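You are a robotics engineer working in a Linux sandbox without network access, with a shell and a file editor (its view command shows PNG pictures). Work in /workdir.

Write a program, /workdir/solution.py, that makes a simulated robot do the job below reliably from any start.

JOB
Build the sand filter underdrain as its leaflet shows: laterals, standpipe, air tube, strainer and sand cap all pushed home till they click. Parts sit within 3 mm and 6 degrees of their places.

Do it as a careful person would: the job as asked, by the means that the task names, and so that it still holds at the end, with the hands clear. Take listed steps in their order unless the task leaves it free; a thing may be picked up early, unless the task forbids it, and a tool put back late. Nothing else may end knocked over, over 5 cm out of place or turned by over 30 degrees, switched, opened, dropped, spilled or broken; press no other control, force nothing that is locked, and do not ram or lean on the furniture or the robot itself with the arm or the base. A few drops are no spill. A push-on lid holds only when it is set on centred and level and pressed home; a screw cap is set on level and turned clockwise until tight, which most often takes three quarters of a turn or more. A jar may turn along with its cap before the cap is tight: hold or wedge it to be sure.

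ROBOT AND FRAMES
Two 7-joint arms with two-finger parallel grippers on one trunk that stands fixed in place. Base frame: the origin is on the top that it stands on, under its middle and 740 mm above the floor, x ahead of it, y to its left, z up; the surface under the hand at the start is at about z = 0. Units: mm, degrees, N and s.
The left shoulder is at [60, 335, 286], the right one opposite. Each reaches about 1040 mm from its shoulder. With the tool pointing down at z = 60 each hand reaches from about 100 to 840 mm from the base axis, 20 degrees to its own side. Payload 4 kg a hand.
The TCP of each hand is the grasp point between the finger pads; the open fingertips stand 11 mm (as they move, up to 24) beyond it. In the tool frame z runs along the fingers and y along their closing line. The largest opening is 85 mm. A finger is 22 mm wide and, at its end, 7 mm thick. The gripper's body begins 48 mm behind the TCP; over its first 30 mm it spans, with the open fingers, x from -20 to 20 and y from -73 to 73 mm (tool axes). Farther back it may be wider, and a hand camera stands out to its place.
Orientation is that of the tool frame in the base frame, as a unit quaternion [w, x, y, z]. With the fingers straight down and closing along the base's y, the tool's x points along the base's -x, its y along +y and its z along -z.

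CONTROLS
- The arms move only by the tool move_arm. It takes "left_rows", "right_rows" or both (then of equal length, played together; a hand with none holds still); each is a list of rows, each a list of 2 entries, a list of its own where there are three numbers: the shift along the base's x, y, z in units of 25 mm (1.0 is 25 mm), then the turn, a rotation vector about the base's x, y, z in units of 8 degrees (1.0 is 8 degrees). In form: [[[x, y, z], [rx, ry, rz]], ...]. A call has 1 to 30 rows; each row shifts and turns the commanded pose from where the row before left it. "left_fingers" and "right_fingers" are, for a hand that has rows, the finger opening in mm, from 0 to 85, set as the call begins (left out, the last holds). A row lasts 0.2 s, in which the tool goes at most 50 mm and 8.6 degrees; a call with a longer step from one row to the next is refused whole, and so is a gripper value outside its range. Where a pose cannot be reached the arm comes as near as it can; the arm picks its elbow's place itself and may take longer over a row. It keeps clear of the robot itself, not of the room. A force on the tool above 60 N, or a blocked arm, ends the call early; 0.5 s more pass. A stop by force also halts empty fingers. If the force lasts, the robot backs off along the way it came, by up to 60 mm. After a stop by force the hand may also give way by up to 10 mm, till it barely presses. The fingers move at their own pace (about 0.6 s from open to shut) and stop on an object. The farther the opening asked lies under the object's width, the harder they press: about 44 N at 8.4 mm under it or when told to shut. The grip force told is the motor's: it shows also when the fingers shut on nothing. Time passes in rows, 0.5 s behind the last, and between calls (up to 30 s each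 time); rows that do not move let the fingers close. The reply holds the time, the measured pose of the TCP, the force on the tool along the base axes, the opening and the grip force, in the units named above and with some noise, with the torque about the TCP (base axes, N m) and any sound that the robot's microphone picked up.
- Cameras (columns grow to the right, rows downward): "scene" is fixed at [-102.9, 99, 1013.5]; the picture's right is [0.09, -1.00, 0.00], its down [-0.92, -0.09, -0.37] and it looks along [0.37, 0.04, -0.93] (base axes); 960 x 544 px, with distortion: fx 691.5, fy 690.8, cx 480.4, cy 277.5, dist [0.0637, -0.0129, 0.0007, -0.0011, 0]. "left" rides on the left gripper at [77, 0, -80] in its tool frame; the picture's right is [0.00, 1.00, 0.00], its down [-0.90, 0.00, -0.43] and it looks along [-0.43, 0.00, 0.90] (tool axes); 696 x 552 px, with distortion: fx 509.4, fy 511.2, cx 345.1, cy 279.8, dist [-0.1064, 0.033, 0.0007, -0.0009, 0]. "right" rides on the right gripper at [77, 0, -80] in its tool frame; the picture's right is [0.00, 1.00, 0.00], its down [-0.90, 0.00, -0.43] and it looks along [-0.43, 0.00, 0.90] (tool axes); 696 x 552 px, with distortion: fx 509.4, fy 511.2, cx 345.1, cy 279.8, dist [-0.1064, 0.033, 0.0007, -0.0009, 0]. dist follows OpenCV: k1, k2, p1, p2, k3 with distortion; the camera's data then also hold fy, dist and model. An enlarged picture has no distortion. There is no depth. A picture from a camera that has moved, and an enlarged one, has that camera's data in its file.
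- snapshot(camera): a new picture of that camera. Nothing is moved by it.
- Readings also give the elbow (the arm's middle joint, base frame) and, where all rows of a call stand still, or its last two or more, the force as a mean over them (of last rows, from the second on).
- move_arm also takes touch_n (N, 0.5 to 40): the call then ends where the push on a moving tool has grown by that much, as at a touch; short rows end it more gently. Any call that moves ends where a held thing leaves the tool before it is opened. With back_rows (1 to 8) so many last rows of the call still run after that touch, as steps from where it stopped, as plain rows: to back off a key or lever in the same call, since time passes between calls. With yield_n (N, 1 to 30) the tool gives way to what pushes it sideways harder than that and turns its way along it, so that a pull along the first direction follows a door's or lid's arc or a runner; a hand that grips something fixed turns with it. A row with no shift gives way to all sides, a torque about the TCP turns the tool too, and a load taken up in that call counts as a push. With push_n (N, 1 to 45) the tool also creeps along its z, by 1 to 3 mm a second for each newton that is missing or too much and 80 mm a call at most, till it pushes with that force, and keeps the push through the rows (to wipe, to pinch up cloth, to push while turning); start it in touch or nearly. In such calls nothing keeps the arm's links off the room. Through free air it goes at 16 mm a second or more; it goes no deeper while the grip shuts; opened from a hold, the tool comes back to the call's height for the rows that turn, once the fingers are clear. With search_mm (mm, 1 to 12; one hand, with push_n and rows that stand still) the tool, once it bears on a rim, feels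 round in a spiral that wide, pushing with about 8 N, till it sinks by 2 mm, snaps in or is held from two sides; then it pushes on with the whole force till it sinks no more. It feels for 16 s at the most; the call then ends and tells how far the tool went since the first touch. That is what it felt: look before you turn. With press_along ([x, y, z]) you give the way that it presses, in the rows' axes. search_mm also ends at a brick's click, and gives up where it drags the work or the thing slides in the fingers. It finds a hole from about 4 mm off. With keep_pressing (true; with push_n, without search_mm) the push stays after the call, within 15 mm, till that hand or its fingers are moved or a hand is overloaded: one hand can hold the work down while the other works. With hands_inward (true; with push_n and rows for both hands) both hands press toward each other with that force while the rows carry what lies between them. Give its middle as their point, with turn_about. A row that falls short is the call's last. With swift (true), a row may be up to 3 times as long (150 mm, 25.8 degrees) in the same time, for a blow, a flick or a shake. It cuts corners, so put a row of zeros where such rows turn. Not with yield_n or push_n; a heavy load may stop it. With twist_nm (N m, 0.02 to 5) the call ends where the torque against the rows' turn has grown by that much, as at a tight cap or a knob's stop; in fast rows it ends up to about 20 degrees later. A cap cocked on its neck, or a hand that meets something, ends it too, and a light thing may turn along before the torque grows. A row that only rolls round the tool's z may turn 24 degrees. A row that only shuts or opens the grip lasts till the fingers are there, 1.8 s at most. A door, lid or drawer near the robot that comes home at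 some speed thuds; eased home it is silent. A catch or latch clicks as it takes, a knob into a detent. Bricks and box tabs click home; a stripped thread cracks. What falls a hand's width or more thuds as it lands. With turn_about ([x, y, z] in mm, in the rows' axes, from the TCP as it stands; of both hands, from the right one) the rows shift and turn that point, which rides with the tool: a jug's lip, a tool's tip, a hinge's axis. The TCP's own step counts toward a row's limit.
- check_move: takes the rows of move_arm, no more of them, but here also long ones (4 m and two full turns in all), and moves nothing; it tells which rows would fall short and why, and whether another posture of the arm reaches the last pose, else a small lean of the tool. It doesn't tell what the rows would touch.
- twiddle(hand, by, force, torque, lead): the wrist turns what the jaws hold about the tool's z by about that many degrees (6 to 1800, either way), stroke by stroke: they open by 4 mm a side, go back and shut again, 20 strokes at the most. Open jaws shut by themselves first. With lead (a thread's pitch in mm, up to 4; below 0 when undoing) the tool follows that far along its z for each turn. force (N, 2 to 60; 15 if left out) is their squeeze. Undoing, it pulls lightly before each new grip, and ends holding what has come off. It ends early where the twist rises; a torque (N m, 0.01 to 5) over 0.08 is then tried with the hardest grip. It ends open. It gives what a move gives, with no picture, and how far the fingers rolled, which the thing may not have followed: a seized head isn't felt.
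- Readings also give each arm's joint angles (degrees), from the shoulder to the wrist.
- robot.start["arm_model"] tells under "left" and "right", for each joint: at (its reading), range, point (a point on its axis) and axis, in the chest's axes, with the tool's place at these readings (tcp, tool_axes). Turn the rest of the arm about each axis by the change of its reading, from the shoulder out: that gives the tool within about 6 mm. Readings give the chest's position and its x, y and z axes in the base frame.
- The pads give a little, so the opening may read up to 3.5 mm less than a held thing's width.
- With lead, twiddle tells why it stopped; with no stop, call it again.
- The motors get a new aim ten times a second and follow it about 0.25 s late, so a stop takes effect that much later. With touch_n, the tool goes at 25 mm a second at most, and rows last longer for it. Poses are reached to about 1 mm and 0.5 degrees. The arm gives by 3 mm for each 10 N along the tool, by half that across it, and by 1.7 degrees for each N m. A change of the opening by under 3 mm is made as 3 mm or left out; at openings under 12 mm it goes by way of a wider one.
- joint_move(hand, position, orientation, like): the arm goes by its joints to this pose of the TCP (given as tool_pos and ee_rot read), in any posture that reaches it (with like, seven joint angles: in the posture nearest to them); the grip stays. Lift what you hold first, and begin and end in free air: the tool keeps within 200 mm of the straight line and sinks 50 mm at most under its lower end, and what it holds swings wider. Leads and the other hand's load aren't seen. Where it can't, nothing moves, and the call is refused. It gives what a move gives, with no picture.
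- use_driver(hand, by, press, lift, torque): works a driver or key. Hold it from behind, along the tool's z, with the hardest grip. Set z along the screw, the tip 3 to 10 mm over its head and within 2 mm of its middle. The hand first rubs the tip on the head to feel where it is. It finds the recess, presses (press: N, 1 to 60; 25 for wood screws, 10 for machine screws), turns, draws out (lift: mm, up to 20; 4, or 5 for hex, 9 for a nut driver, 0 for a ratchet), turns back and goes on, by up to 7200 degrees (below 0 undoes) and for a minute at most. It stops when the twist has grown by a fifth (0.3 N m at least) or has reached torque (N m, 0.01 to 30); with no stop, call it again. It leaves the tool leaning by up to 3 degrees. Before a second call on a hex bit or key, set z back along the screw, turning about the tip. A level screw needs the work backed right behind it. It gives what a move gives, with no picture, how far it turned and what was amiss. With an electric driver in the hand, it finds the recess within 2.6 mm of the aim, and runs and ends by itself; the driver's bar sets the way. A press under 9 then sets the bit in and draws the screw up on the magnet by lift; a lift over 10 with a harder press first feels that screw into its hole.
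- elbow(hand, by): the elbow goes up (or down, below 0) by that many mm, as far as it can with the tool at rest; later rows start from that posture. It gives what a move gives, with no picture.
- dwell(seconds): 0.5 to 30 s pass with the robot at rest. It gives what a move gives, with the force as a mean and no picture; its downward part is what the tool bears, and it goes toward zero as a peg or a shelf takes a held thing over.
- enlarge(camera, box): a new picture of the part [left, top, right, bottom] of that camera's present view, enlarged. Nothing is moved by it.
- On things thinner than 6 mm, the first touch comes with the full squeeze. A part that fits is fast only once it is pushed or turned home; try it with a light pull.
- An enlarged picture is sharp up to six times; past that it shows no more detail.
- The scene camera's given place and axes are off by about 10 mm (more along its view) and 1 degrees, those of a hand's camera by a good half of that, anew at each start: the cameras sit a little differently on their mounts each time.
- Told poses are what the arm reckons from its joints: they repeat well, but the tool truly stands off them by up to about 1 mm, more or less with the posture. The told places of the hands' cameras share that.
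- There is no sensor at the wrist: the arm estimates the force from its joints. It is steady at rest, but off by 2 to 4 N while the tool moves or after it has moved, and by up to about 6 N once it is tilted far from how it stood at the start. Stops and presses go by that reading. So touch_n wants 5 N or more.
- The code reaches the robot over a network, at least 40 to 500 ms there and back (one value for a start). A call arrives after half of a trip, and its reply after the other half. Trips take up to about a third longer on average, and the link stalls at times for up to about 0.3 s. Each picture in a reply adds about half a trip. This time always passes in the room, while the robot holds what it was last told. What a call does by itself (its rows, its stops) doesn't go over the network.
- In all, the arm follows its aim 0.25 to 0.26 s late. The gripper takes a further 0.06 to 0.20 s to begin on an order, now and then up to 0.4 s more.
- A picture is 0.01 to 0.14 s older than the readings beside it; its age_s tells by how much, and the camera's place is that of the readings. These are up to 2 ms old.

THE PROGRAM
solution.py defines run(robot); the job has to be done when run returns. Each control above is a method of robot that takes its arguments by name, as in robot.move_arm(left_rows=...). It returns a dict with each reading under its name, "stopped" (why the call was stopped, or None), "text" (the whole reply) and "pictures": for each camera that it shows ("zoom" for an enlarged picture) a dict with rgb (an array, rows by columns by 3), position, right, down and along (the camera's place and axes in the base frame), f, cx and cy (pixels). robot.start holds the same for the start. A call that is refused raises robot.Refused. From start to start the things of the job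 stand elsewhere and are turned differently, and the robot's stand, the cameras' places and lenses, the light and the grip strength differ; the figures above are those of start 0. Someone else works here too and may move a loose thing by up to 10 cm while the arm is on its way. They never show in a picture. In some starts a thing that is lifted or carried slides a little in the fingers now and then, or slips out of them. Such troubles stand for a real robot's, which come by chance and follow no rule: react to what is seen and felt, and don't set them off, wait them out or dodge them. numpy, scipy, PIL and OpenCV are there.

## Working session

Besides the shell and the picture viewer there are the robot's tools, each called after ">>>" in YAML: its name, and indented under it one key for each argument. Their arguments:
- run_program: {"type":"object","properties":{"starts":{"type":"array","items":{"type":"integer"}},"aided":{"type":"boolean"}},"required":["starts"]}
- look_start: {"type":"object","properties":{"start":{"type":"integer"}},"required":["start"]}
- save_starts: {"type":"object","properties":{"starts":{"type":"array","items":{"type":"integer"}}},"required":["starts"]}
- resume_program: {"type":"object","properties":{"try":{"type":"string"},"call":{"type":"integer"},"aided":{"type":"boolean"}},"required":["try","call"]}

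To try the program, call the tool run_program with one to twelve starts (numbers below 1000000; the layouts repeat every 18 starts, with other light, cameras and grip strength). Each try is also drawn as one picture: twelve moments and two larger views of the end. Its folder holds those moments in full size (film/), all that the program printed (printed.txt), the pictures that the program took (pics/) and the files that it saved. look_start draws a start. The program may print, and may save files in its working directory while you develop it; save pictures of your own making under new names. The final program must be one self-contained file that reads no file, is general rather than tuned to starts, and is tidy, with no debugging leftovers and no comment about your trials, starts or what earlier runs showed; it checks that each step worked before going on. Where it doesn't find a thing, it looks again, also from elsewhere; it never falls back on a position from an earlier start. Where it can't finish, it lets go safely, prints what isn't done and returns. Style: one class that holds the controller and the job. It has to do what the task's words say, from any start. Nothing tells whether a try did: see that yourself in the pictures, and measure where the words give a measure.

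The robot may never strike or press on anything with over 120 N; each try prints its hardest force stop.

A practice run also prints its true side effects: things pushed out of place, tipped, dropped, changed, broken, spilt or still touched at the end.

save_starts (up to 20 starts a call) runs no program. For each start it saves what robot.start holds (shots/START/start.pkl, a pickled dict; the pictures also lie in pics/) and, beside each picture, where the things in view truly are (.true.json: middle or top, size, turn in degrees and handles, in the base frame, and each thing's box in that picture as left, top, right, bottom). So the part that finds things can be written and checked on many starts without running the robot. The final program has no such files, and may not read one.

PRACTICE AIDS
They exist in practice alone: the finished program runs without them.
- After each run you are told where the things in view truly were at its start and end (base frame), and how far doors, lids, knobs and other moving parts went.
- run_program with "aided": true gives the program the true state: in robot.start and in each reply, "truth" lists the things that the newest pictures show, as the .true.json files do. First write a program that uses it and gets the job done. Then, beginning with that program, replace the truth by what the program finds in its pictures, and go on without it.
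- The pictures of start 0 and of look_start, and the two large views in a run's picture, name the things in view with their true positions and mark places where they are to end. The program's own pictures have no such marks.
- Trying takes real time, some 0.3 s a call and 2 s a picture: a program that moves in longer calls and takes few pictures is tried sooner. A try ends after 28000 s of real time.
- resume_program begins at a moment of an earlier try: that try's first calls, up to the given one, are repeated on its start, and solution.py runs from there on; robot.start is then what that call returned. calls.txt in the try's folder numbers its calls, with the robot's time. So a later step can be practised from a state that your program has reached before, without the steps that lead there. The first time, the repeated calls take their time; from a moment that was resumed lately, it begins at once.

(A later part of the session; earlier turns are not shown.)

>>> run_program:
  starts: [704,707,708,709,710,711,712,713,715,716,717,703]
  aided: false

```text
start 704: the program ran to its end; ended at 1827 s after 995 calls; force stops 0; side effects: none; picture: runs/044_start704/film.png
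truly, at the start (base frame, mm): tube brace middle [163.0, -125.0, 15.0], turned 69.0 degrees; diffuser basket middle [144.0, 11.0, 34.0], turned -167.0 degrees; slotted lateral middle [162.0, 302.0, 27.0], turned 0.0 degrees; slotted lateral middle [214.0, 302.0, 27.0], turned 0.0 degrees; slotted lateral middle [266.0, 302.0, 27.0], turned 0.0 degrees; slotted lateral middle [318.0, 302.0, 27.0], turned 0.0 degrees; slotted lateral middle [370.0, 302.0, 27.0], turned 0.0 degrees; slotted lateral middle [422.0, 302.0, 27.0], turned 0.0 degrees; grey standpipe middle [270.0, -222.0, 31.0], turned -90.0 degrees; air tube middle [439.0, -116.0, 27.0], turned 180.0 degrees; air strainer middle [98.0, 80.0, 8.0], turned 135.0 degrees; sand cap middle [391.0, -145.0, 18.0], turned 54.0 degrees; vacuum head leaflet middle [569.0, 390.0, 133.0], turned -90.0 degrees; underdrain leaflet middle [569.0, -40.0, 133.0], turned -90.0 degrees; underdrain hub middle [270.0, 60.0, 44.0], turned -90.0 degrees; underdrain board middle [290.0, 60.0, 14.0], turned -90.0 degrees
truly, at the end (base frame, mm): tube brace middle [260.0, 60.0, 215.0], turned -89.0 degrees; diffuser basket middle [272.0, 60.0, 246.0], turned 159.0 degrees; slotted lateral middle [192.0, 106.0, 39.0], turned -120.0 degrees; slotted lateral middle [272.0, 152.0, 39.0], turned 0.0 degrees; slotted lateral middle [352.0, 105.0, 39.0], turned -60.0 degrees; slotted lateral middle [192.0, 13.0, 39.0], turned -60.0 degrees; slotted lateral middle [352.0, 13.0, 39.0], turned -120.0 degrees; slotted lateral middle [272.0, -33.0, 39.0], turned -180.0 degrees; grey standpipe middle [272.0, 59.0, 175.0], turned 49.0 degrees; air tube middle [236.0, 59.0, 171.0], turned -45.0 degrees; air strainer middle [236.0, 59.0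, 290.0], turned 153.0 degrees; sand cap middle [272.0, 59.0, 289.0], turned -27.0 degrees; kit box leaflet middle [454.0, -460.0, 121.0], turned -90.0 degrees; orange swim shorts middle [310.0, 573.0, 9.0], its own corners (two of the hem, then the upper outer ends) [[372.0, 391.0, 4.0], [386.0, 411.0, 13.0], [464.0, 525.0, 2.0], [464.0, 514.0, 14.0]], the middle of its top edge [468.0, 704.0, 17.0], 33% lying open; teal swim shirt middle [254.0, -419.0, 11.0], its own corners (two of the hem, then the upper outer ends) [[230.0, -299.0, 13.0], [296.0, -301.0, 9.0], [324.0, -388.0, 9.0], [182.0, -386.0, 11.0]], the middle of its top edge [252.0, -294.0, 8.0], 27% lying open; vacuum head leaflet middle [569.0, 390.0, 133.0], turned -90.0 degrees
The underdrain is built.

start 707: the program ran to its end; ended at 1777 s after 1010 calls; force stops 0; side effects: none; picture: runs/044_start707/film.png
truly, at the start (base frame, mm): tube brace middle [136.0, 70.0, 15.0], turned 112.0 degrees; diffuser basket middle [136.0, -8.0, 34.0], turned 103.0 degrees; slotted lateral middle [162.0, 302.0, 27.0], turned 0.0 degrees; slotted lateral middle [214.0, 302.0, 27.0], turned 0.0 degrees; slotted lateral middle [266.0, 302.0, 27.0], turned 0.0 degrees; slotted lateral middle [318.0, 302.0, 27.0], turned 0.0 degrees; slotted lateral middle [370.0, 302.0, 27.0], turned 0.0 degrees; slotted lateral middle [422.0, 302.0, 27.0], turned 0.0 degrees; grey standpipe middle [270.0, -222.0, 31.0], turned -90.0 degrees; air tube middle [439.0, -116.0, 27.0], turned 180.0 degrees; air strainer middle [167.0, 138.0, 17.0], turned -153.0 degrees; sand cap middle [242.0, -129.0, 18.0], turned 66.0 degrees; vacuum head leaflet middle [569.0, 390.0, 133.0], turned -90.0 degrees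; underdrain leaflet middle [569.0, -40.0, 133.0], turned -90.0 degrees; underdrain hub middle [270.0, 60.0, 44.0], turned -90.0 degrees; underdrain board middle [290.0, 60.0, 14.0], turned -90.0 degrees
truly, at the end (base frame, mm): tube brace middle [260.0, 60.0, 215.0], turned -89.0 degrees; diffuser basket middle [272.0, 60.0, 246.0], turned -166.0 degrees; slotted lateral middle [192.0, 106.0, 39.0], turned -120.0 degrees; slotted lateral middle [271.0, 152.0, 39.0], turned 0.0 degrees; slotted lateral middle [352.0, 107.0, 39.0], turned 120.0 degrees; slotted lateral middle [272.0, -32.0, 39.0], turned -180.0 degrees; slotted lateral middle [352.0, 14.0, 39.0], turned -120.0 degrees; slotted lateral middle [192.0, 13.0, 39.0], turned -60.0 degrees; grey standpipe middle [272.0, 60.0, 175.0], turned 49.0 degrees; air tube middle [236.0, 60.0, 171.0], turned -45.0 degrees; air strainer middle [236.0, 60.0, 290.0], turned 161.0 degrees; sand cap middle [272.0, 60.0, 289.0], turned 6.0 degrees; kit box leaflet middle [454.0, -460.0, 121.0], turned -90.0 degrees; orange swim shorts middle [310.0, 573.0, 9.0], its own corners (two of the hem, then the upper outer ends) [[372.0, 391.0, 4.0], [386.0, 411.0, 13.0], [464.0, 525.0, 2.0], [464.0, 514.0, 14.0]], the middle of its top edge [468.0, 704.0, 17.0], 33% lying open; teal swim shirt middle [254.0, -419.0, 11.0], its own corners (two of the hem, then the upper outer ends) [[230.0, -299.0, 13.0], [296.0, -301.0, 9.0], [324.0, -388.0, 9.0], [182.0, -386.0, 11.0]], the middle of its top edge [252.0, -294.0, 8.0], 27% lying open; vacuum head leaflet middle [569.0, 390.0, 133.0], turned -90.0 degrees
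truly, parts that move: kitchen scale tare button slides from 0 (shut) to 2 (open) mm: -0 at the start, -0 to -0 on the way, -0 at the end
The underdrain is built.

start 708: the program ran to its end; ended at 2119 s after 1113 calls; force stops 0; side effects: none; picture: runs/044_start708/film.png
truly, at the start (base frame, mm): tube brace middle [215.0, 178.0, 15.0], turned 94.0 degrees; diffuser basket middle [112.0, -70.0, 25.0], turned -103.0 degrees; slotted lateral middle [212.0, 302.0, 27.0], turned 0.0 degrees; slotted lateral middle [264.0, 302.0, 27.0], turned 0.0 degrees; slotted lateral middle [316.0, 302.0, 27.0], turned 0.0 degrees; slotted lateral middle [368.0, 302.0, 27.0], turned 0.0 degrees; slotted lateral middle [420.0, 302.0, 27.0], turned 0.0 degrees; slotted lateral middle [472.0, 302.0, 27.0], turned 0.0 degrees; grey standpipe middle [320.0, -222.0, 31.0], turned -90.0 degrees; air tube middle [489.0, -116.0, 27.0], turned 180.0 degrees; air strainer middle [398.0, -79.0, 17.0], turned 151.0 degrees; sand cap middle [184.0, 61.0, 18.0], turned 114.0 degrees; underdrain hub middle [320.0, 60.0, 44.0], turned -90.0 degrees; underdrain board middle [340.0, 60.0, 14.0], turned -90.0 degrees; underdrain leaflet middle [619.0, -40.0, 133.0], turned -90.0 degrees; vacuum head leaflet middle [619.0, 390.0, 133.0], turned -90.0 degrees
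truly, at the end (base frame, mm): tube brace middle [309.0, 61.0, 215.0], turned -90.0 degrees; diffuser basket middle [322.0, 61.0, 246.0], turned -175.0 degrees; slotted lateral middle [242.0, 108.0, 39.0], turned 59.0 degrees; slotted lateral middle [402.0, 106.0, 39.0], turned 119.0 degrees; slotted lateral middle [323.0, 153.0, 39.0], turned -1.0 degrees; slotted lateral middle [241.0, 16.0, 39.0], turned -61.0 degrees; slotted lateral middle [320.0, -32.0, 39.0], turned 179.0 degrees; slotted lateral middle [401.0, 13.0, 39.0], turned 59.0 degrees; grey standpipe middle [321.0, 61.0, 175.0], turned 33.0 degrees; air tube middle [285.0, 61.0, 171.0], turned -45.0 degrees; air strainer middle [285.0, 61.0, 290.0], turned -147.0 degrees; sand cap middle [321.0, 61.0, 289.0], turned 174.0 degrees; kit box leaflet middle [504.0, -460.0, 121.0], turned -90.0 degrees; orange swim shorts middle [360.0, 573.0, 9.0], its own corners (two of the hem, then the upper outer ends) [[422.0, 391.0, 4.0], [436.0, 411.0, 13.0], [514.0, 525.0, 2.0], [514.0, 514.0, 14.0]], the middle of its top edge [518.0, 704.0, 17.0], 33% lying open; teal swim shirt middle [304.0, -419.0, 11.0], its own corners (two of the hem, then the upper outer ends) [[280.0, -299.0, 13.0], [346.0, -301.0, 9.0], [374.0, -388.0, 9.0], [232.0, -386.0, 11.0]], the middle of its top edge [302.0, -294.0, 8.0], 27% lying open; silver electrode plate middle [165.0, -585.0, 71.0], turned -90.0 degrees
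Setback: the brace is not in the fingers
Setback: the lateral is not in the fingers
Setback: the right arm was stopped on its way: stopped (right hand): the held thing left the tool; the commanded pose is now the measured one
The underdrain is built.

start 709: the program ran to its end; ended at 1699 s after 1129 calls; force stops 0; side effects: none; picture: runs/044_start709/film.png
truly, at the start (base frame, mm): tube brace middle [207.0, -7.0, 15.0], turned -159.0 degrees; diffuser basket middle [156.0, 115.0, 34.0], turned -153.0 degrees; slotted lateral middle [162.0, 352.0, 27.0], turned 0.0 degrees; slotted lateral middle [214.0, 352.0, 27.0], turned 0.0 degrees; slotted lateral middle [266.0, 352.0, 27.0], turned 0.0 degrees; slotted lateral middle [318.0, 352.0, 27.0], turned 0.0 degrees; slotted lateral middle [370.0, 352.0, 27.0], turned 0.0 degrees; slotted lateral middle [422.0, 352.0, 27.0], turned 0.0 degrees; grey standpipe middle [270.0, -172.0, 31.0], turned -90.0 degrees; air tube middle [439.0, -66.0, 27.0], turned 180.0 degrees; air strainer middle [356.0, 108.0, 17.0], turned -152.0 degrees; sand cap middle [368.0, 24.0, 18.0], turned -35.0 degrees; vacuum head leaflet middle [569.0, 440.0, 133.0], turned -90.0 degrees; underdrain leaflet middle [569.0, 10.0, 133.0], turned -90.0 degrees; underdrain hub middle [270.0, 110.0, 44.0], turned -90.0 degrees; underdrain board middle [290.0, 110.0, 14.0], turned -90.0 degrees
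truly, at the end (base frame, mm): tube brace middle [259.0, 111.0, 215.0], turned -91.0 degrees; diffuser basket middle [271.0, 112.0, 246.0], turned 150.0 degrees; slotted lateral middle [272.0, 204.0, 39.0], turned 0.0 degrees; slotted lateral middle [271.0, 19.0, 39.0], turned 180.0 degrees; slotted lateral middle [351.0, 157.0, 39.0], turned 120.0 degrees; slotted lateral middle [351.0, 65.0, 39.0], turned -120.0 degrees; slotted lateral middle [191.0, 65.0, 39.0], turned -60.0 degrees; slotted lateral middle [191.0, 158.0, 39.0], turned 60.0 degrees; grey standpipe middle [271.0, 111.0, 175.0], turned 34.0 degrees; air tube middle [235.0, 111.0, 171.0], turned -30.0 degrees; air strainer middle [235.0, 111.0, 290.0], turned 173.0 degrees; sand cap middle [271.0, 111.0, 289.0], turned -94.0 degrees; kit box leaflet middle [454.0, -410.0, 121.0], turned -90.0 degrees; orange swim shorts middle [310.0, 623.0, 9.0], its own corners (two of the hem, then the upper outer ends) [[372.0, 441.0, 4.0], [386.0, 461.0, 13.0], [464.0, 575.0, 2.0], [464.0, 564.0, 14.0]], the middle of its top edge [468.0, 754.0, 17.0], 33% lying open; vacuum head leaflet middle [569.0, 440.0, 133.0], turned -90.0 degrees; teal swim shirt middle [254.0, -369.0, 11.0], its own corners (two of the hem, then the upper outer ends) [[230.0, -249.0, 13.0], [296.0, -251.0, 9.0], [324.0, -338.0, 9.0], [182.0, -336.0, 11.0]], the middle of its top edge [252.0, -244.0, 8.0], 27% lying open
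truly, parts that move: kitchen scale tare button slides from 0 (shut) to 2 (open) mm: -0 at the start, -0 to -0 on the way, -0 at the end
Setback: the right arm was stopped on its way: stopped (right hand): the held thing left the tool; the commanded pose is now the measured one
Setback: the brace is not in the fingers
The underdrain is built.

start 710: the program ran to its end; ended at 1663 s after 1186 calls; force stops 0; side effects: none; picture: runs/044_start710/film.png
truly, at the start (base frame, mm): tube brace middle [134.0, 142.0, 15.0], turned 154.0 degrees; diffuser basket middle [204.0, -6.0, 34.0], turned 113.0 degrees; slotted lateral middle [162.0, 352.0, 27.0], turned 0.0 degrees; slotted lateral middle [214.0, 352.0, 27.0], turned 0.0 degrees; slotted lateral middle [266.0, 352.0, 27.0], turned 0.0 degrees; slotted lateral middle [318.0, 352.0, 27.0], turned 0.0 degrees; slotted lateral middle [370.0, 352.0, 27.0], turned 0.0 degrees; slotted lateral middle [422.0, 352.0, 27.0], turned 0.0 degrees; grey standpipe middle [270.0, -172.0, 31.0], turned -90.0 degrees; air tube middle [439.0, -66.0, 27.0], turned 180.0 degrees; air strainer middle [142.0, 217.0, 17.0], turned -77.0 degrees; sand cap middle [391.0, 56.0, 18.0], turned -26.0 degrees; vacuum head leaflet middle [569.0, 440.0, 133.0], turned -90.0 degrees; underdrain leaflet middle [569.0, 10.0, 133.0], turned -90.0 degrees; underdrain hub middle [270.0, 110.0, 44.0], turned -90.0 degrees; orange swim shorts middle [310.0, 623.0, 9.0], its own corners (two of the hem, then the upper outer ends) [[372.0, 441.0, 4.0], [386.0, 461.0, 13.0], [464.0, 575.0, 2.0], [464.0, 564.0, 14.0]], the middle of its top edge [468.0, 754.0, 17.0], 33% lying open
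truly, at the end (base frame, mm): tube brace middle [263.0, 107.0, 215.0], turned -86.0 degrees; diffuser basket middle [275.0, 109.0, 246.0], turned 76.0 degrees; slotted lateral middle [352.0, 159.0, 39.0], turned 123.0 degrees; slotted lateral middle [269.0, 200.0, 39.0], turned 4.0 degrees; slotted lateral middle [358.0, 67.0, 39.0], turned -116.0 degrees; slotted lateral middle [281.0, 16.0, 39.0], turned 3.0 degrees; slotted lateral middle [192.0, 149.0, 39.0], turned 64.0 degrees; slotted lateral middle [198.0, 57.0, 39.0], turned 124.0 degrees; grey standpipe middle [275.0, 108.0, 175.0], turned 38.0 degrees; air tube middle [239.0, 106.0, 171.0], turned -26.0 degrees; air strainer middle [239.0, 106.0, 290.0], turned -13.0 degrees; sand cap middle [275.0, 108.0, 289.0], turned -38.0 degrees; kit box leaflet middle [454.0, -410.0, 121.0], turned -90.0 degrees; orange swim shorts middle [310.0, 623.0, 9.0], its own corners (two of the hem, then the upper outer ends) [[372.0, 441.0, 4.0], [386.0, 461.0, 13.0], [464.0, 575.0, 2.0], [464.0, 564.0, 14.0]], the middle of its top edge [468.0, 754.0, 17.0], 33% lying open; vacuum head leaflet middle [569.0, 440.0, 133.0], turned -90.0 degrees; teal swim shirt middle [254.0, -369.0, 11.0], its own corners (two of the hem, then the upper outer ends) [[230.0, -249.0, 13.0], [296.0, -251.0, 9.0], [324.0, -338.0, 9.0], [182.0, -336.0, 11.0]], the middle of its top edge [252.0, -244.0, 8.0], 27% lying open
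truly, parts that move: kitchen scale tare button slides from 0 (shut) to 2 (open) mm: -0 at the start, -0 to -0 on the way, -0 at the end
Setback: the left arm was stopped on its way: stopped (left hand): the held thing left the tool; the commanded pose is now the measured one
Setback: the left arm was stopped on its way: stopped (left hand): the held thing left the tool; the commanded pose is now the measured one
The underdrain is built.

start 711: the program ran to its end; ended at 1791 s after 1199 calls; force stops 0; side effects: none; picture: runs/044_start711/film.png
truly, at the start (base frame, mm): tube brace middle [391.0, -4.0, 15.0], turned 20.0 degrees; diffuser basket middle [156.0, 19.0, 34.0], turned -25.0 degrees; slotted lateral middle [162.0, 352.0, 27.0], turned 0.0 degrees; slotted lateral middle [214.0, 352.0, 27.0], turned 0.0 degrees; slotted lateral middle [266.0, 352.0, 27.0], turned 0.0 degrees; slotted lateral middle [318.0, 352.0, 27.0], turned 0.0 degrees; slotted lateral middle [370.0, 352.0, 27.0], turned 0.0 degrees; slotted lateral middle [422.0, 352.0, 27.0], turned 0.0 degrees; grey standpipe middle [270.0, -172.0, 31.0], turned -90.0 degrees; air tube middle [439.0, -66.0, 27.0], turned 180.0 degrees; air strainer middle [403.0, 214.0, 17.0], turned -103.0 degrees; sand cap middle [259.0, -9.0, 18.0], turned 110.0 degrees; underdrain hub middle [270.0, 110.0, 44.0], turned -90.0 degrees; underdrain leaflet middle [569.0, 10.0, 133.0], turned -90.0 degrees; vacuum head leaflet middle [569.0, 440.0, 133.0], turned -90.0 degrees; underdrain board middle [290.0, 110.0, 14.0], turned -90.0 degrees
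truly, at the end (base frame, mm): tube brace middle [249.0, 115.0, 215.0], turned -89.0 degrees; diffuser basket middle [262.0, 115.0, 246.0], turned -40.0 degrees; slotted lateral middle [260.0, 207.0, 39.0], turned 1.0 degrees; slotted lateral middle [262.0, 22.0, 39.0], turned -179.0 degrees; slotted lateral middle [340.0, 162.0, 39.0], turned 121.0 degrees; slotted lateral middle [342.0, 70.0, 39.0], turned -119.0 degrees; slotted lateral middle [180.0, 160.0, 39.0], turned 61.0 degrees; slotted lateral middle [181.0, 68.0, 39.0], turned -59.0 degrees; grey standpipe middle [261.0, 115.0, 175.0], turned 34.0 degrees; air tube middle [225.0, 114.0, 171.0], turned -30.0 degrees; air strainer middle [225.0, 114.0, 290.0], turned 3.0 degrees; sand cap middle [261.0, 115.0, 289.0], turned 85.0 degrees; kit box leaflet middle [454.0, -410.0, 121.0], turned -90.0 degrees; orange swim shorts middle [310.0, 623.0, 9.0], its own corners (two of the hem, then the upper outer ends) [[372.0, 441.0, 4.0], [386.0, 461.0, 13.0], [464.0, 575.0, 2.0], [464.0, 564.0, 14.0]], the middle of its top edge [468.0, 754.0, 17.0], 33% lying open; vacuum head leaflet middle [569.0, 440.0, 133.0], turned -90.0 degrees; teal swim shirt middle [254.0, -369.0, 11.0], its own corners (two of the hem, then the upper outer ends) [[230.0, -249.0, 13.0], [296.0, -251.0, 9.0], [324.0, -338.0, 9.0], [182.0, -336.0, 11.0]], the middle of its top edge [252.0, -244.0, 8.0], 27% lying open
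truly, parts that move: kitchen scale tare button slides from 0 (shut) to 2 (open) mm: -0 at the start, -0 to -0 on the way, -0 at the end
The underdrain is built.

start 712: the program ran to its end; ended at 1524 s after 1015 calls; force stops 0; side effects: none; picture: runs/044_start712/film.png
truly, at the start (base frame, mm): tube brace middle [171.0, 81.0, 14.0], turned -154.0 degrees; diffuser basket middle [238.0, -4.0, 34.0], turned 106.0 degrees; slotted lateral middle [212.0, 352.0, 27.0], turned 0.0 degrees; slotted lateral middle [264.0, 352.0, 27.0], turned 0.0 degrees; slotted lateral middle [316.0, 352.0, 27.0], turned 0.0 degrees; slotted lateral middle [368.0, 352.0, 27.0], turned 0.0 degrees; slotted lateral middle [420.0, 352.0, 27.0], turned 0.0 degrees; slotted lateral middle [472.0, 352.0, 27.0], turned 0.0 degrees; grey standpipe middle [320.0, -172.0, 31.0], turned -90.0 degrees; air tube middle [489.0, -66.0, 27.0], turned 180.0 degrees; air strainer middle [490.0, 254.0, 17.0], turned 91.0 degrees; sand cap middle [441.0, -32.0, 18.0], turned -161.0 degrees; underdrain hub middle [320.0, 110.0, 44.0], turned -90.0 degrees; orange swim shorts middle [360.0, 623.0, 9.0], its own corners (two of the hem, then the upper outer ends) [[422.0, 441.0, 4.0], [436.0, 461.0, 13.0], [514.0, 575.0, 2.0], [514.0, 564.0, 14.0]], the middle of its top edge [518.0, 754.0, 17.0], 33% lying open; underdrain leaflet middle [619.0, 10.0, 133.0], turned -90.0 degrees; vacuum head leaflet middle [619.0, 440.0, 133.0], turned -90.0 degrees
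truly, at the end (base frame, mm): tube brace middle [310.0, 110.0, 215.0], turned -89.0 degrees; diffuser basket middle [321.0, 110.0, 246.0], turned 88.0 degrees; slotted lateral middle [402.0, 156.0, 39.0], turned 120.0 degrees; slotted lateral middle [321.0, 17.0, 39.0], turned 180.0 degrees; slotted lateral middle [322.0, 202.0, 39.0], turned 0.0 degrees; slotted lateral middle [241.0, 64.0, 39.0], turned -60.0 degrees; slotted lateral middle [401.0, 63.0, 39.0], turned -120.0 degrees; slotted lateral middle [242.0, 156.0, 39.0], turned -120.0 degrees; grey standpipe middle [322.0, 110.0, 175.0], turned 34.0 degrees; air tube middle [286.0, 110.0, 171.0], turned -30.0 degrees; air strainer middle [286.0, 110.0, 290.0], turned 107.0 degrees; sand cap middle [322.0, 110.0, 289.0], turned -70.0 degrees; kit box leaflet middle [504.0, -410.0, 121.0], turned -90.0 degrees; orange swim shorts middle [360.0, 623.0, 9.0], its own corners (two of the hem, then the upper outer ends) [[422.0, 441.0, 4.0], [436.0, 461.0, 13.0], [514.0, 575.0, 2.0], [514.0, 564.0, 14.0]], the middle of its top edge [518.0, 754.0, 17.0], 33% lying open; teal swim shirt middle [304.0, -369.0, 11.0], its own corners (two of the hem, then the upper outer ends) [[280.0, -249.0, 13.0], [346.0, -251.0, 9.0], [374.0, -338.0, 9.0], [232.0, -336.0, 11.0]], the middle of its top edge [302.0, -244.0, 8.0], 27% lying open; silver electrode plate middle [165.0, -535.0, 71.0], turned -90.0 degrees
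truly, parts that move: kitchen scale tare button slides from 0 (shut) to 2 (open) mm: -0 at the start, -0 to -0 on the way, -0 at the end
Setback: the strainer is not in the fingers
The underdrain is built.

start 713: the program ran to its end; ended at 1382 s after 1004 calls; force stops 0; side effects: none; picture: runs/044_start713/film.png
truly, at the start (base frame, mm): tube brace middle [233.0, -68.0, 15.0], turned -146.0 degrees; diffuser basket middle [289.0, -156.0, 34.0], turned 10.0 degrees; slotted lateral middle [212.0, 302.0, 27.0], turned 0.0 degrees; slotted lateral middle [264.0, 302.0, 27.0], turned 0.0 degrees; slotted lateral middle [316.0, 302.0, 27.0], turned 0.0 degrees; slotted lateral middle [368.0, 302.0, 27.0], turned 0.0 degrees; slotted lateral middle [420.0, 302.0, 27.0], turned 0.0 degrees; slotted lateral middle [472.0, 302.0, 27.0], turned 0.0 degrees; grey standpipe middle [320.0, -222.0, 31.0], turned -90.0 degrees; air tube middle [489.0, -116.0, 27.0], turned 180.0 degrees; air strainer middle [479.0, 209.0, 17.0], turned 53.0 degrees; sand cap middle [227.0, 39.0, 18.0], turned -117.0 degrees; vacuum head leaflet middle [619.0, 390.0, 133.0], turned -90.0 degrees; underdrain hub middle [320.0, 60.0, 44.0], turned -90.0 degrees; underdrain board middle [340.0, 60.0, 14.0], turned -90.0 degrees; underdrain leaflet middle [619.0, -40.0, 133.0], turned -90.0 degrees
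truly, at the end (base frame, mm): tube brace middle [310.0, 61.0, 215.0], turned -90.0 degrees; diffuser basket middle [322.0, 60.0, 246.0], turned 25.0 degrees; slotted lateral middle [241.0, 15.0, 39.0], turned -61.0 degrees; slotted lateral middle [402.0, 105.0, 39.0], turned 119.0 degrees; slotted lateral middle [323.0, 153.0, 39.0], turned -1.0 degrees; slotted lateral middle [320.0, -32.0, 39.0], turned 179.0 degrees; slotted lateral middle [401.0, 13.0, 39.0], turned -121.0 degrees; slotted lateral middle [242.0, 107.0, 39.0], turned 59.0 degrees; grey standpipe middle [322.0, 60.0, 175.0], turned 33.0 degrees; air tube middle [286.0, 61.0, 171.0], turned -46.0 degrees; air strainer middle [286.0, 61.0, 290.0], turned -150.0 degrees; sand cap middle [322.0, 60.0, 289.0], turned -129.0 degrees; kit box leaflet middle [504.0, -460.0, 121.0], turned -90.0 degrees; orange swim shorts middle [360.0, 573.0, 9.0], its own corners (two of the hem, then the upper outer ends) [[422.0, 391.0, 4.0], [436.0, 411.0, 13.0], [514.0, 525.0, 2.0], [514.0, 514.0, 14.0]], the middle of its top edge [518.0, 704.0, 17.0], 33% lying open; teal swim shirt middle [304.0, -419.0, 11.0], its own corners (two of the hem, then the upper outer ends) [[280.0, -299.0, 13.0], [346.0, -301.0, 9.0], [374.0, -388.0, 9.0], [232.0, -386.0, 11.0]], the middle of its top edge [302.0, -294.0, 8.0], 27% lying open; silver electrode plate middle [165.0, -585.0, 71.0], turned -90.0 degrees
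The underdrain is built.

start 715: the program ran to its end; ended at 1515 s after 1078 calls; force stops 0; side effects: none; picture: runs/044_start715/film.png
truly, at the start (base frame, mm): tube brace middle [198.0, -24.0, 15.0], turned -115.0 degrees; diffuser basket middle [381.0, 38.0, 34.0], turned 117.0 degrees; slotted lateral middle [162.0, 352.0, 27.0], turned 0.0 degrees; slotted lateral middle [214.0, 352.0, 27.0], turned 0.0 degrees; slotted lateral middle [266.0, 352.0, 27.0], turned 0.0 degrees; slotted lateral middle [318.0, 352.0, 27.0], turned 0.0 degrees; slotted lateral middle [370.0, 352.0, 27.0], turned 0.0 degrees; slotted lateral middle [422.0, 352.0, 27.0], turned 0.0 degrees; grey standpipe middle [270.0, -172.0, 31.0], turned -90.0 degrees; air tube middle [439.0, -66.0, 27.0], turned 180.0 degrees; air strainer middle [140.0, 155.0, 17.0], turned 150.0 degrees; sand cap middle [210.0, -111.0, 18.0], turned 85.0 degrees; vacuum head leaflet middle [569.0, 440.0, 133.0], turned -90.0 degrees; underdrain leaflet middle [569.0, 10.0, 133.0], turned -90.0 degrees; underdrain hub middle [270.0, 110.0, 44.0], turned -90.0 degrees; underdrain board middle [290.0, 110.0, 14.0], turned -90.0 degrees
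truly, at the end (base frame, mm): tube brace middle [259.0, 109.0, 215.0], turned -91.0 degrees; diffuser basket middle [270.0, 109.0, 246.0], turned 81.0 degrees; slotted lateral middle [273.0, 202.0, 39.0], turned -1.0 degrees; slotted lateral middle [269.0, 17.0, 39.0], turned 179.0 degrees; slotted lateral middle [352.0, 154.0, 39.0], turned 119.0 degrees; slotted lateral middle [350.0, 62.0, 39.0], turned -121.0 degrees; slotted lateral middle [190.0, 65.0, 39.0], turned -61.0 degrees; slotted lateral middle [192.0, 157.0, 39.0], turned 59.0 degrees; grey standpipe middle [271.0, 109.0, 175.0], turned 33.0 degrees; air tube middle [235.0, 110.0, 171.0], turned -29.0 degrees; air strainer middle [235.0, 110.0, 290.0], turned 172.0 degrees; sand cap middle [271.0, 109.0, 289.0], turned -176.0 degrees; kit box leaflet middle [454.0, -410.0, 121.0], turned -90.0 degrees; orange swim shorts middle [310.0, 623.0, 9.0], its own corners (two of the hem, then the upper outer ends) [[372.0, 441.0, 4.0], [386.0, 461.0, 13.0], [464.0, 575.0, 2.0], [464.0, 564.0, 14.0]], the middle of its top edge [468.0, 754.0, 17.0], 33% lying open; vacuum head leaflet middle [569.0, 440.0, 133.0], turned -90.0 degrees; teal swim shirt middle [254.0, -369.0, 11.0], its own corners (two of the hem, then the upper outer ends) [[230.0, -249.0, 13.0], [296.0, -251.0, 9.0], [324.0, -338.0, 9.0], [182.0, -336.0, 11.0]], the middle of its top edge [252.0, -244.0, 8.0], 27% lying open
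The underdrain is built.

start 716: the program ran to its end; ended at 1531 s after 1042 calls; force stops 0; side effects: none; picture: runs/044_start716/film.png
truly, at the start (base frame, mm): tube brace middle [399.0, 2.0, 15.0], turned 179.0 degrees; diffuser basket middle [67.0, 101.0, 25.0], turned -81.0 degrees; slotted lateral middle [162.0, 352.0, 27.0], turned 0.0 degrees; slotted lateral middle [214.0, 352.0, 27.0], turned 0.0 degrees; slotted lateral middle [266.0, 352.0, 27.0], turned 0.0 degrees; slotted lateral middle [318.0, 352.0, 27.0], turned 0.0 degrees; slotted lateral middle [370.0, 352.0, 27.0], turned 0.0 degrees; slotted lateral middle [422.0, 352.0, 27.0], turned 0.0 degrees; grey standpipe middle [270.0, -172.0, 31.0], turned -90.0 degrees; air tube middle [439.0, -66.0, 27.0], turned -180.0 degrees; air strainer middle [162.0, 183.0, 17.0], turned 106.0 degrees; sand cap middle [286.0, 14.0, 18.0], turned 9.0 degrees; vacuum head leaflet middle [569.0, 440.0, 133.0], turned -90.0 degrees; underdrain leaflet middle [569.0, 10.0, 133.0], turned -90.0 degrees; orange swim shorts middle [310.0, 623.0, 9.0], its own corners (two of the hem, then the upper outer ends) [[371.0, 441.0, 4.0], [386.0, 461.0, 13.0], [464.0, 575.0, 2.0], [464.0, 565.0, 14.0]], the middle of its top edge [468.0, 755.0, 17.0], 33% lying open; underdrain hub middle [270.0, 110.0, 44.0], turned -90.0 degrees
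truly, at the end (base frame, mm): tube brace middle [260.0, 110.0, 215.0], turned -91.0 degrees; diffuser basket middle [271.0, 110.0, 246.0], turned -62.0 degrees; slotted lateral middle [272.0, 203.0, 39.0], turned 0.0 degrees; slotted lateral middle [271.0, 18.0, 39.0], turned 0.0 degrees; slotted lateral middle [352.0, 156.0, 39.0], turned 120.0 degrees; slotted lateral middle [351.0, 64.0, 39.0], turned -120.0 degrees; slotted lateral middle [191.0, 64.0, 39.0], turned -60.0 degrees; slotted lateral middle [192.0, 157.0, 39.0], turned 60.0 degrees; grey standpipe middle [272.0, 110.0, 175.0], turned 33.0 degrees; air tube middle [236.0, 110.0, 171.0], turned -31.0 degrees; air strainer middle [236.0, 110.0, 290.0], turned -151.0 degrees; sand cap middle [272.0, 110.0, 289.0], turned -29.0 degrees; kit box leaflet middle [454.0, -410.0, 121.0], turned -90.0 degrees; orange swim shorts middle [310.0, 623.0, 9.0], its own corners (two of the hem, then the upper outer ends) [[371.0, 441.0, 4.0], [386.0, 461.0, 13.0], [464.0, 575.0, 2.0], [464.0, 565.0, 14.0]], the middle of its top edge [468.0, 755.0, 17.0], 33% lying open; vacuum head leaflet middle [569.0, 440.0, 133.0], turned -90.0 degrees; teal swim shirt middle [254.0, -369.0, 11.0], its own corners (two of the hem, then the upper outer ends) [[231.0, -249.0, 13.0], [296.0, -251.0, 9.0], [324.0, -338.0, 9.0], [182.0, -336.0, 11.0]], the middle of its top edge [252.0, -244.0, 8.0], 27% lying open
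truly, parts that move: kitchen scale tare button slides from 0 (shut) to 2 (open) mm: -0 at the start, -0 to -0 on the way, -0 at the end
The underdrain is built.

start 717: the program ran to its end; ended at 1404 s after 994 calls; force stops 0; side effects: none; picture: runs/044_start717/film.png
truly, at the start (base frame, mm): tube brace middle [429.0, -20.0, 15.0], turned 145.0 degrees; diffuser basket middle [435.0, -111.0, 34.0], turned 79.0 degrees; slotted lateral middle [212.0, 302.0, 27.0], turned 0.0 degrees; slotted lateral middle [264.0, 302.0, 27.0], turned 0.0 degrees; slotted lateral middle [316.0, 302.0, 27.0], turned 0.0 degrees; slotted lateral middle [368.0, 302.0, 27.0], turned 0.0 degrees; slotted lateral middle [420.0, 302.0, 27.0], turned 0.0 degrees; slotted lateral middle [472.0, 302.0, 27.0], turned 0.0 degrees; grey standpipe middle [320.0, -222.0, 31.0], turned -90.0 degrees; air tube middle [489.0, -116.0, 27.0], turned 180.0 degrees; air strainer middle [230.0, -50.0, 17.0], turned 96.0 degrees; sand cap middle [213.0, -103.0, 18.0], turned -30.0 degrees; vacuum head leaflet middle [619.0, 390.0, 133.0], turned -90.0 degrees; underdrain leaflet middle [619.0, -40.0, 133.0], turned -90.0 degrees; underdrain hub middle [320.0, 60.0, 44.0], turned -90.0 degrees; underdrain board middle [340.0, 60.0, 14.0], turned -90.0 degrees
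truly, at the end (base frame, mm): tube brace middle [308.0, 60.0, 215.0], turned -91.0 degrees; diffuser basket middle [320.0, 61.0, 246.0], turned 106.0 degrees; slotted lateral middle [241.0, 13.0, 39.0], turned -60.0 degrees; slotted lateral middle [400.0, 107.0, 39.0], turned 121.0 degrees; slotted lateral middle [319.0, 152.0, 39.0], turned 1.0 degrees; slotted lateral middle [321.0, -33.0, 39.0], turned -179.0 degrees; slotted lateral middle [401.0, 14.0, 39.0], turned -119.0 degrees; slotted lateral middle [240.0, 105.0, 39.0], turned 61.0 degrees; grey standpipe middle [320.0, 60.0, 175.0], turned 34.0 degrees; air tube middle [284.0, 59.0, 171.0], turned 30.0 degrees; air strainer middle [284.0, 59.0, 290.0], turned -94.0 degrees; sand cap middle [320.0, 60.0, 289.0], turned -5.0 degrees; kit box leaflet middle [504.0, -460.0, 121.0], turned -90.0 degrees; orange swim shorts middle [360.0, 573.0, 9.0], its own corners (two of the hem, then the upper outer ends) [[422.0, 391.0, 4.0], [436.0, 411.0, 13.0], [514.0, 525.0, 2.0], [514.0, 514.0, 14.0]], the middle of its top edge [518.0, 704.0, 17.0], 33% lying open; teal swim shirt middle [304.0, -419.0, 11.0], its own corners (two of the hem, then the upper outer ends) [[280.0, -299.0, 13.0], [346.0, -301.0, 9.0], [374.0, -388.0, 9.0], [232.0, -386.0, 11.0]], the middle of its top edge [302.0, -294.0, 8.0], 27% lying open; silver electrode plate middle [165.0, -585.0, 71.0], turned -90.0 degrees
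truly, parts that move: kitchen scale tare button slides from 0 (shut) to 2 (open) mm: -0 at the start, -0 to -0 on the way, -0 at the end
Setback: the brace is not in the fingers
The underdrain is built.

start 703: the program ran to its end; ended at 1856 s after 1109 calls; force stops 0; side effects: none; picture: runs/044_start703/film.png
truly, at the start (base frame, mm): tube brace middle [452.0, -2.0, 15.0], turned 3.0 degrees; diffuser basket middle [197.0, -20.0, 34.0], turned -77.0 degrees; slotted lateral middle [212.0, 302.0, 27.0], turned 0.0 degrees; slotted lateral middle [264.0, 302.0, 27.0], turned 0.0 degrees; slotted lateral middle [316.0, 302.0, 27.0], turned 0.0 degrees; slotted lateral middle [368.0, 302.0, 27.0], turned 0.0 degrees; slotted lateral middle [420.0, 302.0, 27.0], turned 0.0 degrees; slotted lateral middle [472.0, 302.0, 27.0], turned 0.0 degrees; grey standpipe middle [320.0, -222.0, 31.0], turned -90.0 degrees; air tube middle [489.0, -116.0, 27.0], turned 180.0 degrees; air strainer middle [318.0, -154.0, 17.0], turned -168.0 degrees; sand cap middle [205.0, 158.0, 18.0], turned 143.0 degrees; underdrain hub middle [320.0, 60.0, 44.0], turned -90.0 degrees; vacuum head leaflet middle [619.0, 390.0, 133.0], turned -90.0 degrees; underdrain board middle [340.0, 60.0, 14.0], turned -90.0 degrees; underdrain leaflet middle [619.0, -40.0, 133.0], turned -90.0 degrees
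truly, at the end (base frame, mm): tube brace middle [309.0, 62.0, 215.0], turned -88.0 degrees; diffuser basket middle [320.0, 62.0, 246.0], turned -24.0 degrees; slotted lateral middle [318.0, 155.0, 39.0], turned 2.0 degrees; slotted lateral middle [400.0, 111.0, 39.0], turned 122.0 degrees; slotted lateral middle [240.0, 106.0, 39.0], turned 62.0 degrees; slotted lateral middle [242.0, 14.0, 39.0], turned -58.0 degrees; slotted lateral middle [324.0, -30.0, 39.0], turned -178.0 degrees; slotted lateral middle [402.0, 19.0, 39.0], turned -118.0 degrees; grey standpipe middle [321.0, 62.0, 175.0], turned 36.0 degrees; air tube middle [285.0, 61.0, 171.0], turned -43.0 degrees; air strainer middle [285.0, 61.0, 290.0], turned -136.0 degrees; sand cap middle [321.0, 62.0, 289.0], turned 110.0 degrees; kit box leaflet middle [504.0, -460.0, 121.0], turned -90.0 degrees; orange swim shorts middle [360.0, 573.0, 9.0], its own corners (two of the hem, then the upper outer ends) [[422.0, 391.0, 4.0], [436.0, 411.0, 13.0], [514.0, 525.0, 2.0], [514.0, 514.0, 14.0]], the middle of its top edge [518.0, 704.0, 17.0], 33% lying open; teal swim shirt middle [304.0, -419.0, 11.0], its own corners (two of the hem, then the upper outer ends) [[280.0, -299.0, 13.0], [346.0, -301.0, 9.0], [374.0, -388.0, 9.0], [232.0, -386.0, 11.0]], the middle of its top edge [302.0, -294.0, 8.0], 27% lying open; silver electrode plate middle [165.0, -585.0, 71.0], turned -90.0 degrees
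truly, parts that move: kitchen scale tare button slides from 0 (shut) to 2 (open) mm: -0 at the start, -0 to -0 on the way, -0 at the end
Setback: the brace is not in the fingers
Setback: the lateral is not in the fingers
Setback: the left arm was stopped on its way: stopped (left hand): the held thing left the tool; the commanded pose is now the measured one
The underdrain is built.
```

```bash
cd /workdir; cmp solution.py dev/final_v7.py && echo same; ls runs/044_start708 runs/044_start708/film; cat dev/judge.py | head -40; head -5 runs/044_start708/calls.txt | cut -c1-250; cat dev/sheet.py
```

```text
same
runs/044_start708:
calls.txt
film
film.png
pics
printed.txt
solution.py

runs/044_start708/film:
00_0s.png
01_49s.png
02_114s.png
03_199s.png
04_314s.png
05_486s.png
06_744s.png
07_919s.png
08_1133s.png
09_1397s.png
10_1814s.png
11_2119s.png
"""paste-free check of a try from its saved true end state, if the folder has one"""
import sys,glob,os
for d in sorted(glob.glob(f'/workdir/runs/{sys.argv[1]}_start*'),key=lambda d:int(d.split('start')[-1])):
    print(d.split('/')[-1],open(d+'/printed.txt').read().strip().replace('\n',' | ')[:600])
1 3.4 s joint_move
2 6.9 s joint_move
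3 10.5 s joint_move
4 13.5 s joint_move
5 16.5 s joint_move
import sys,glob,cv2,numpy as np
run,out=sys.argv[1:3]; cols=int(sys.argv[3]); ims=[]
for n in sys.argv[4:]:
    f=glob.glob(f'/workdir/runs/{run}/pics/{int(n):03d}_*.png')[0]; im=cv2.imread(f); im=cv2.resize(im,(1560//cols,int(1560/cols*552/696)),interpolation=cv2.INTER_AREA)
    cv2.putText(im,f.split('/')[-1],(5,18),0,0.6,(0,255,255),2); ims.append(im)
while len(ims)%cols: ims.append(ims[0]*0)
cv2.imwrite(out,np.vstack([np.hstack(ims[i:i+cols]) for i in range(0,len(ims),cols)]))
```

```bash
cd /workdir; python3 - <<'E'
import cv2,glob,numpy as np
runs=[704,707,708,709,710,711,712,713,715,716,717,703]
im=cv2.imread('runs/044_start704/film.png'); print(im.shape)
ims=[]
for r in runs:
    f=sorted(glob.glob(f'runs/044_start{r}/film/*.png'))[-1]; a=cv2.imread(f)
    if r==704: print(a.shape)
    a=cv2.resize(a,(520,int(520*a.shape[0]/a.shape[1])),interpolation=cv2.INTER_AREA); cv2.putText(a,str(r),(5,22),0,0.8,(0,255,255),2); ims.append(a)
cv2.imwrite('/tmp/ends.png',np.vstack([np.hstack(ims[i:i+3]) for i in range(0,12,3)]))
E
for r in 708 709 710 712 717 703; do echo == $r; grep -vE "^[0-9]+ [0-9.]+ s [a-z_]+$" runs/044_start$r/calls.txt | cut -c1-200 | head -30; done
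```

```text
(1000, 1280, 3)
(400, 640, 3)
== 708
== 709
== 710
== 712
== 717
== 703
```

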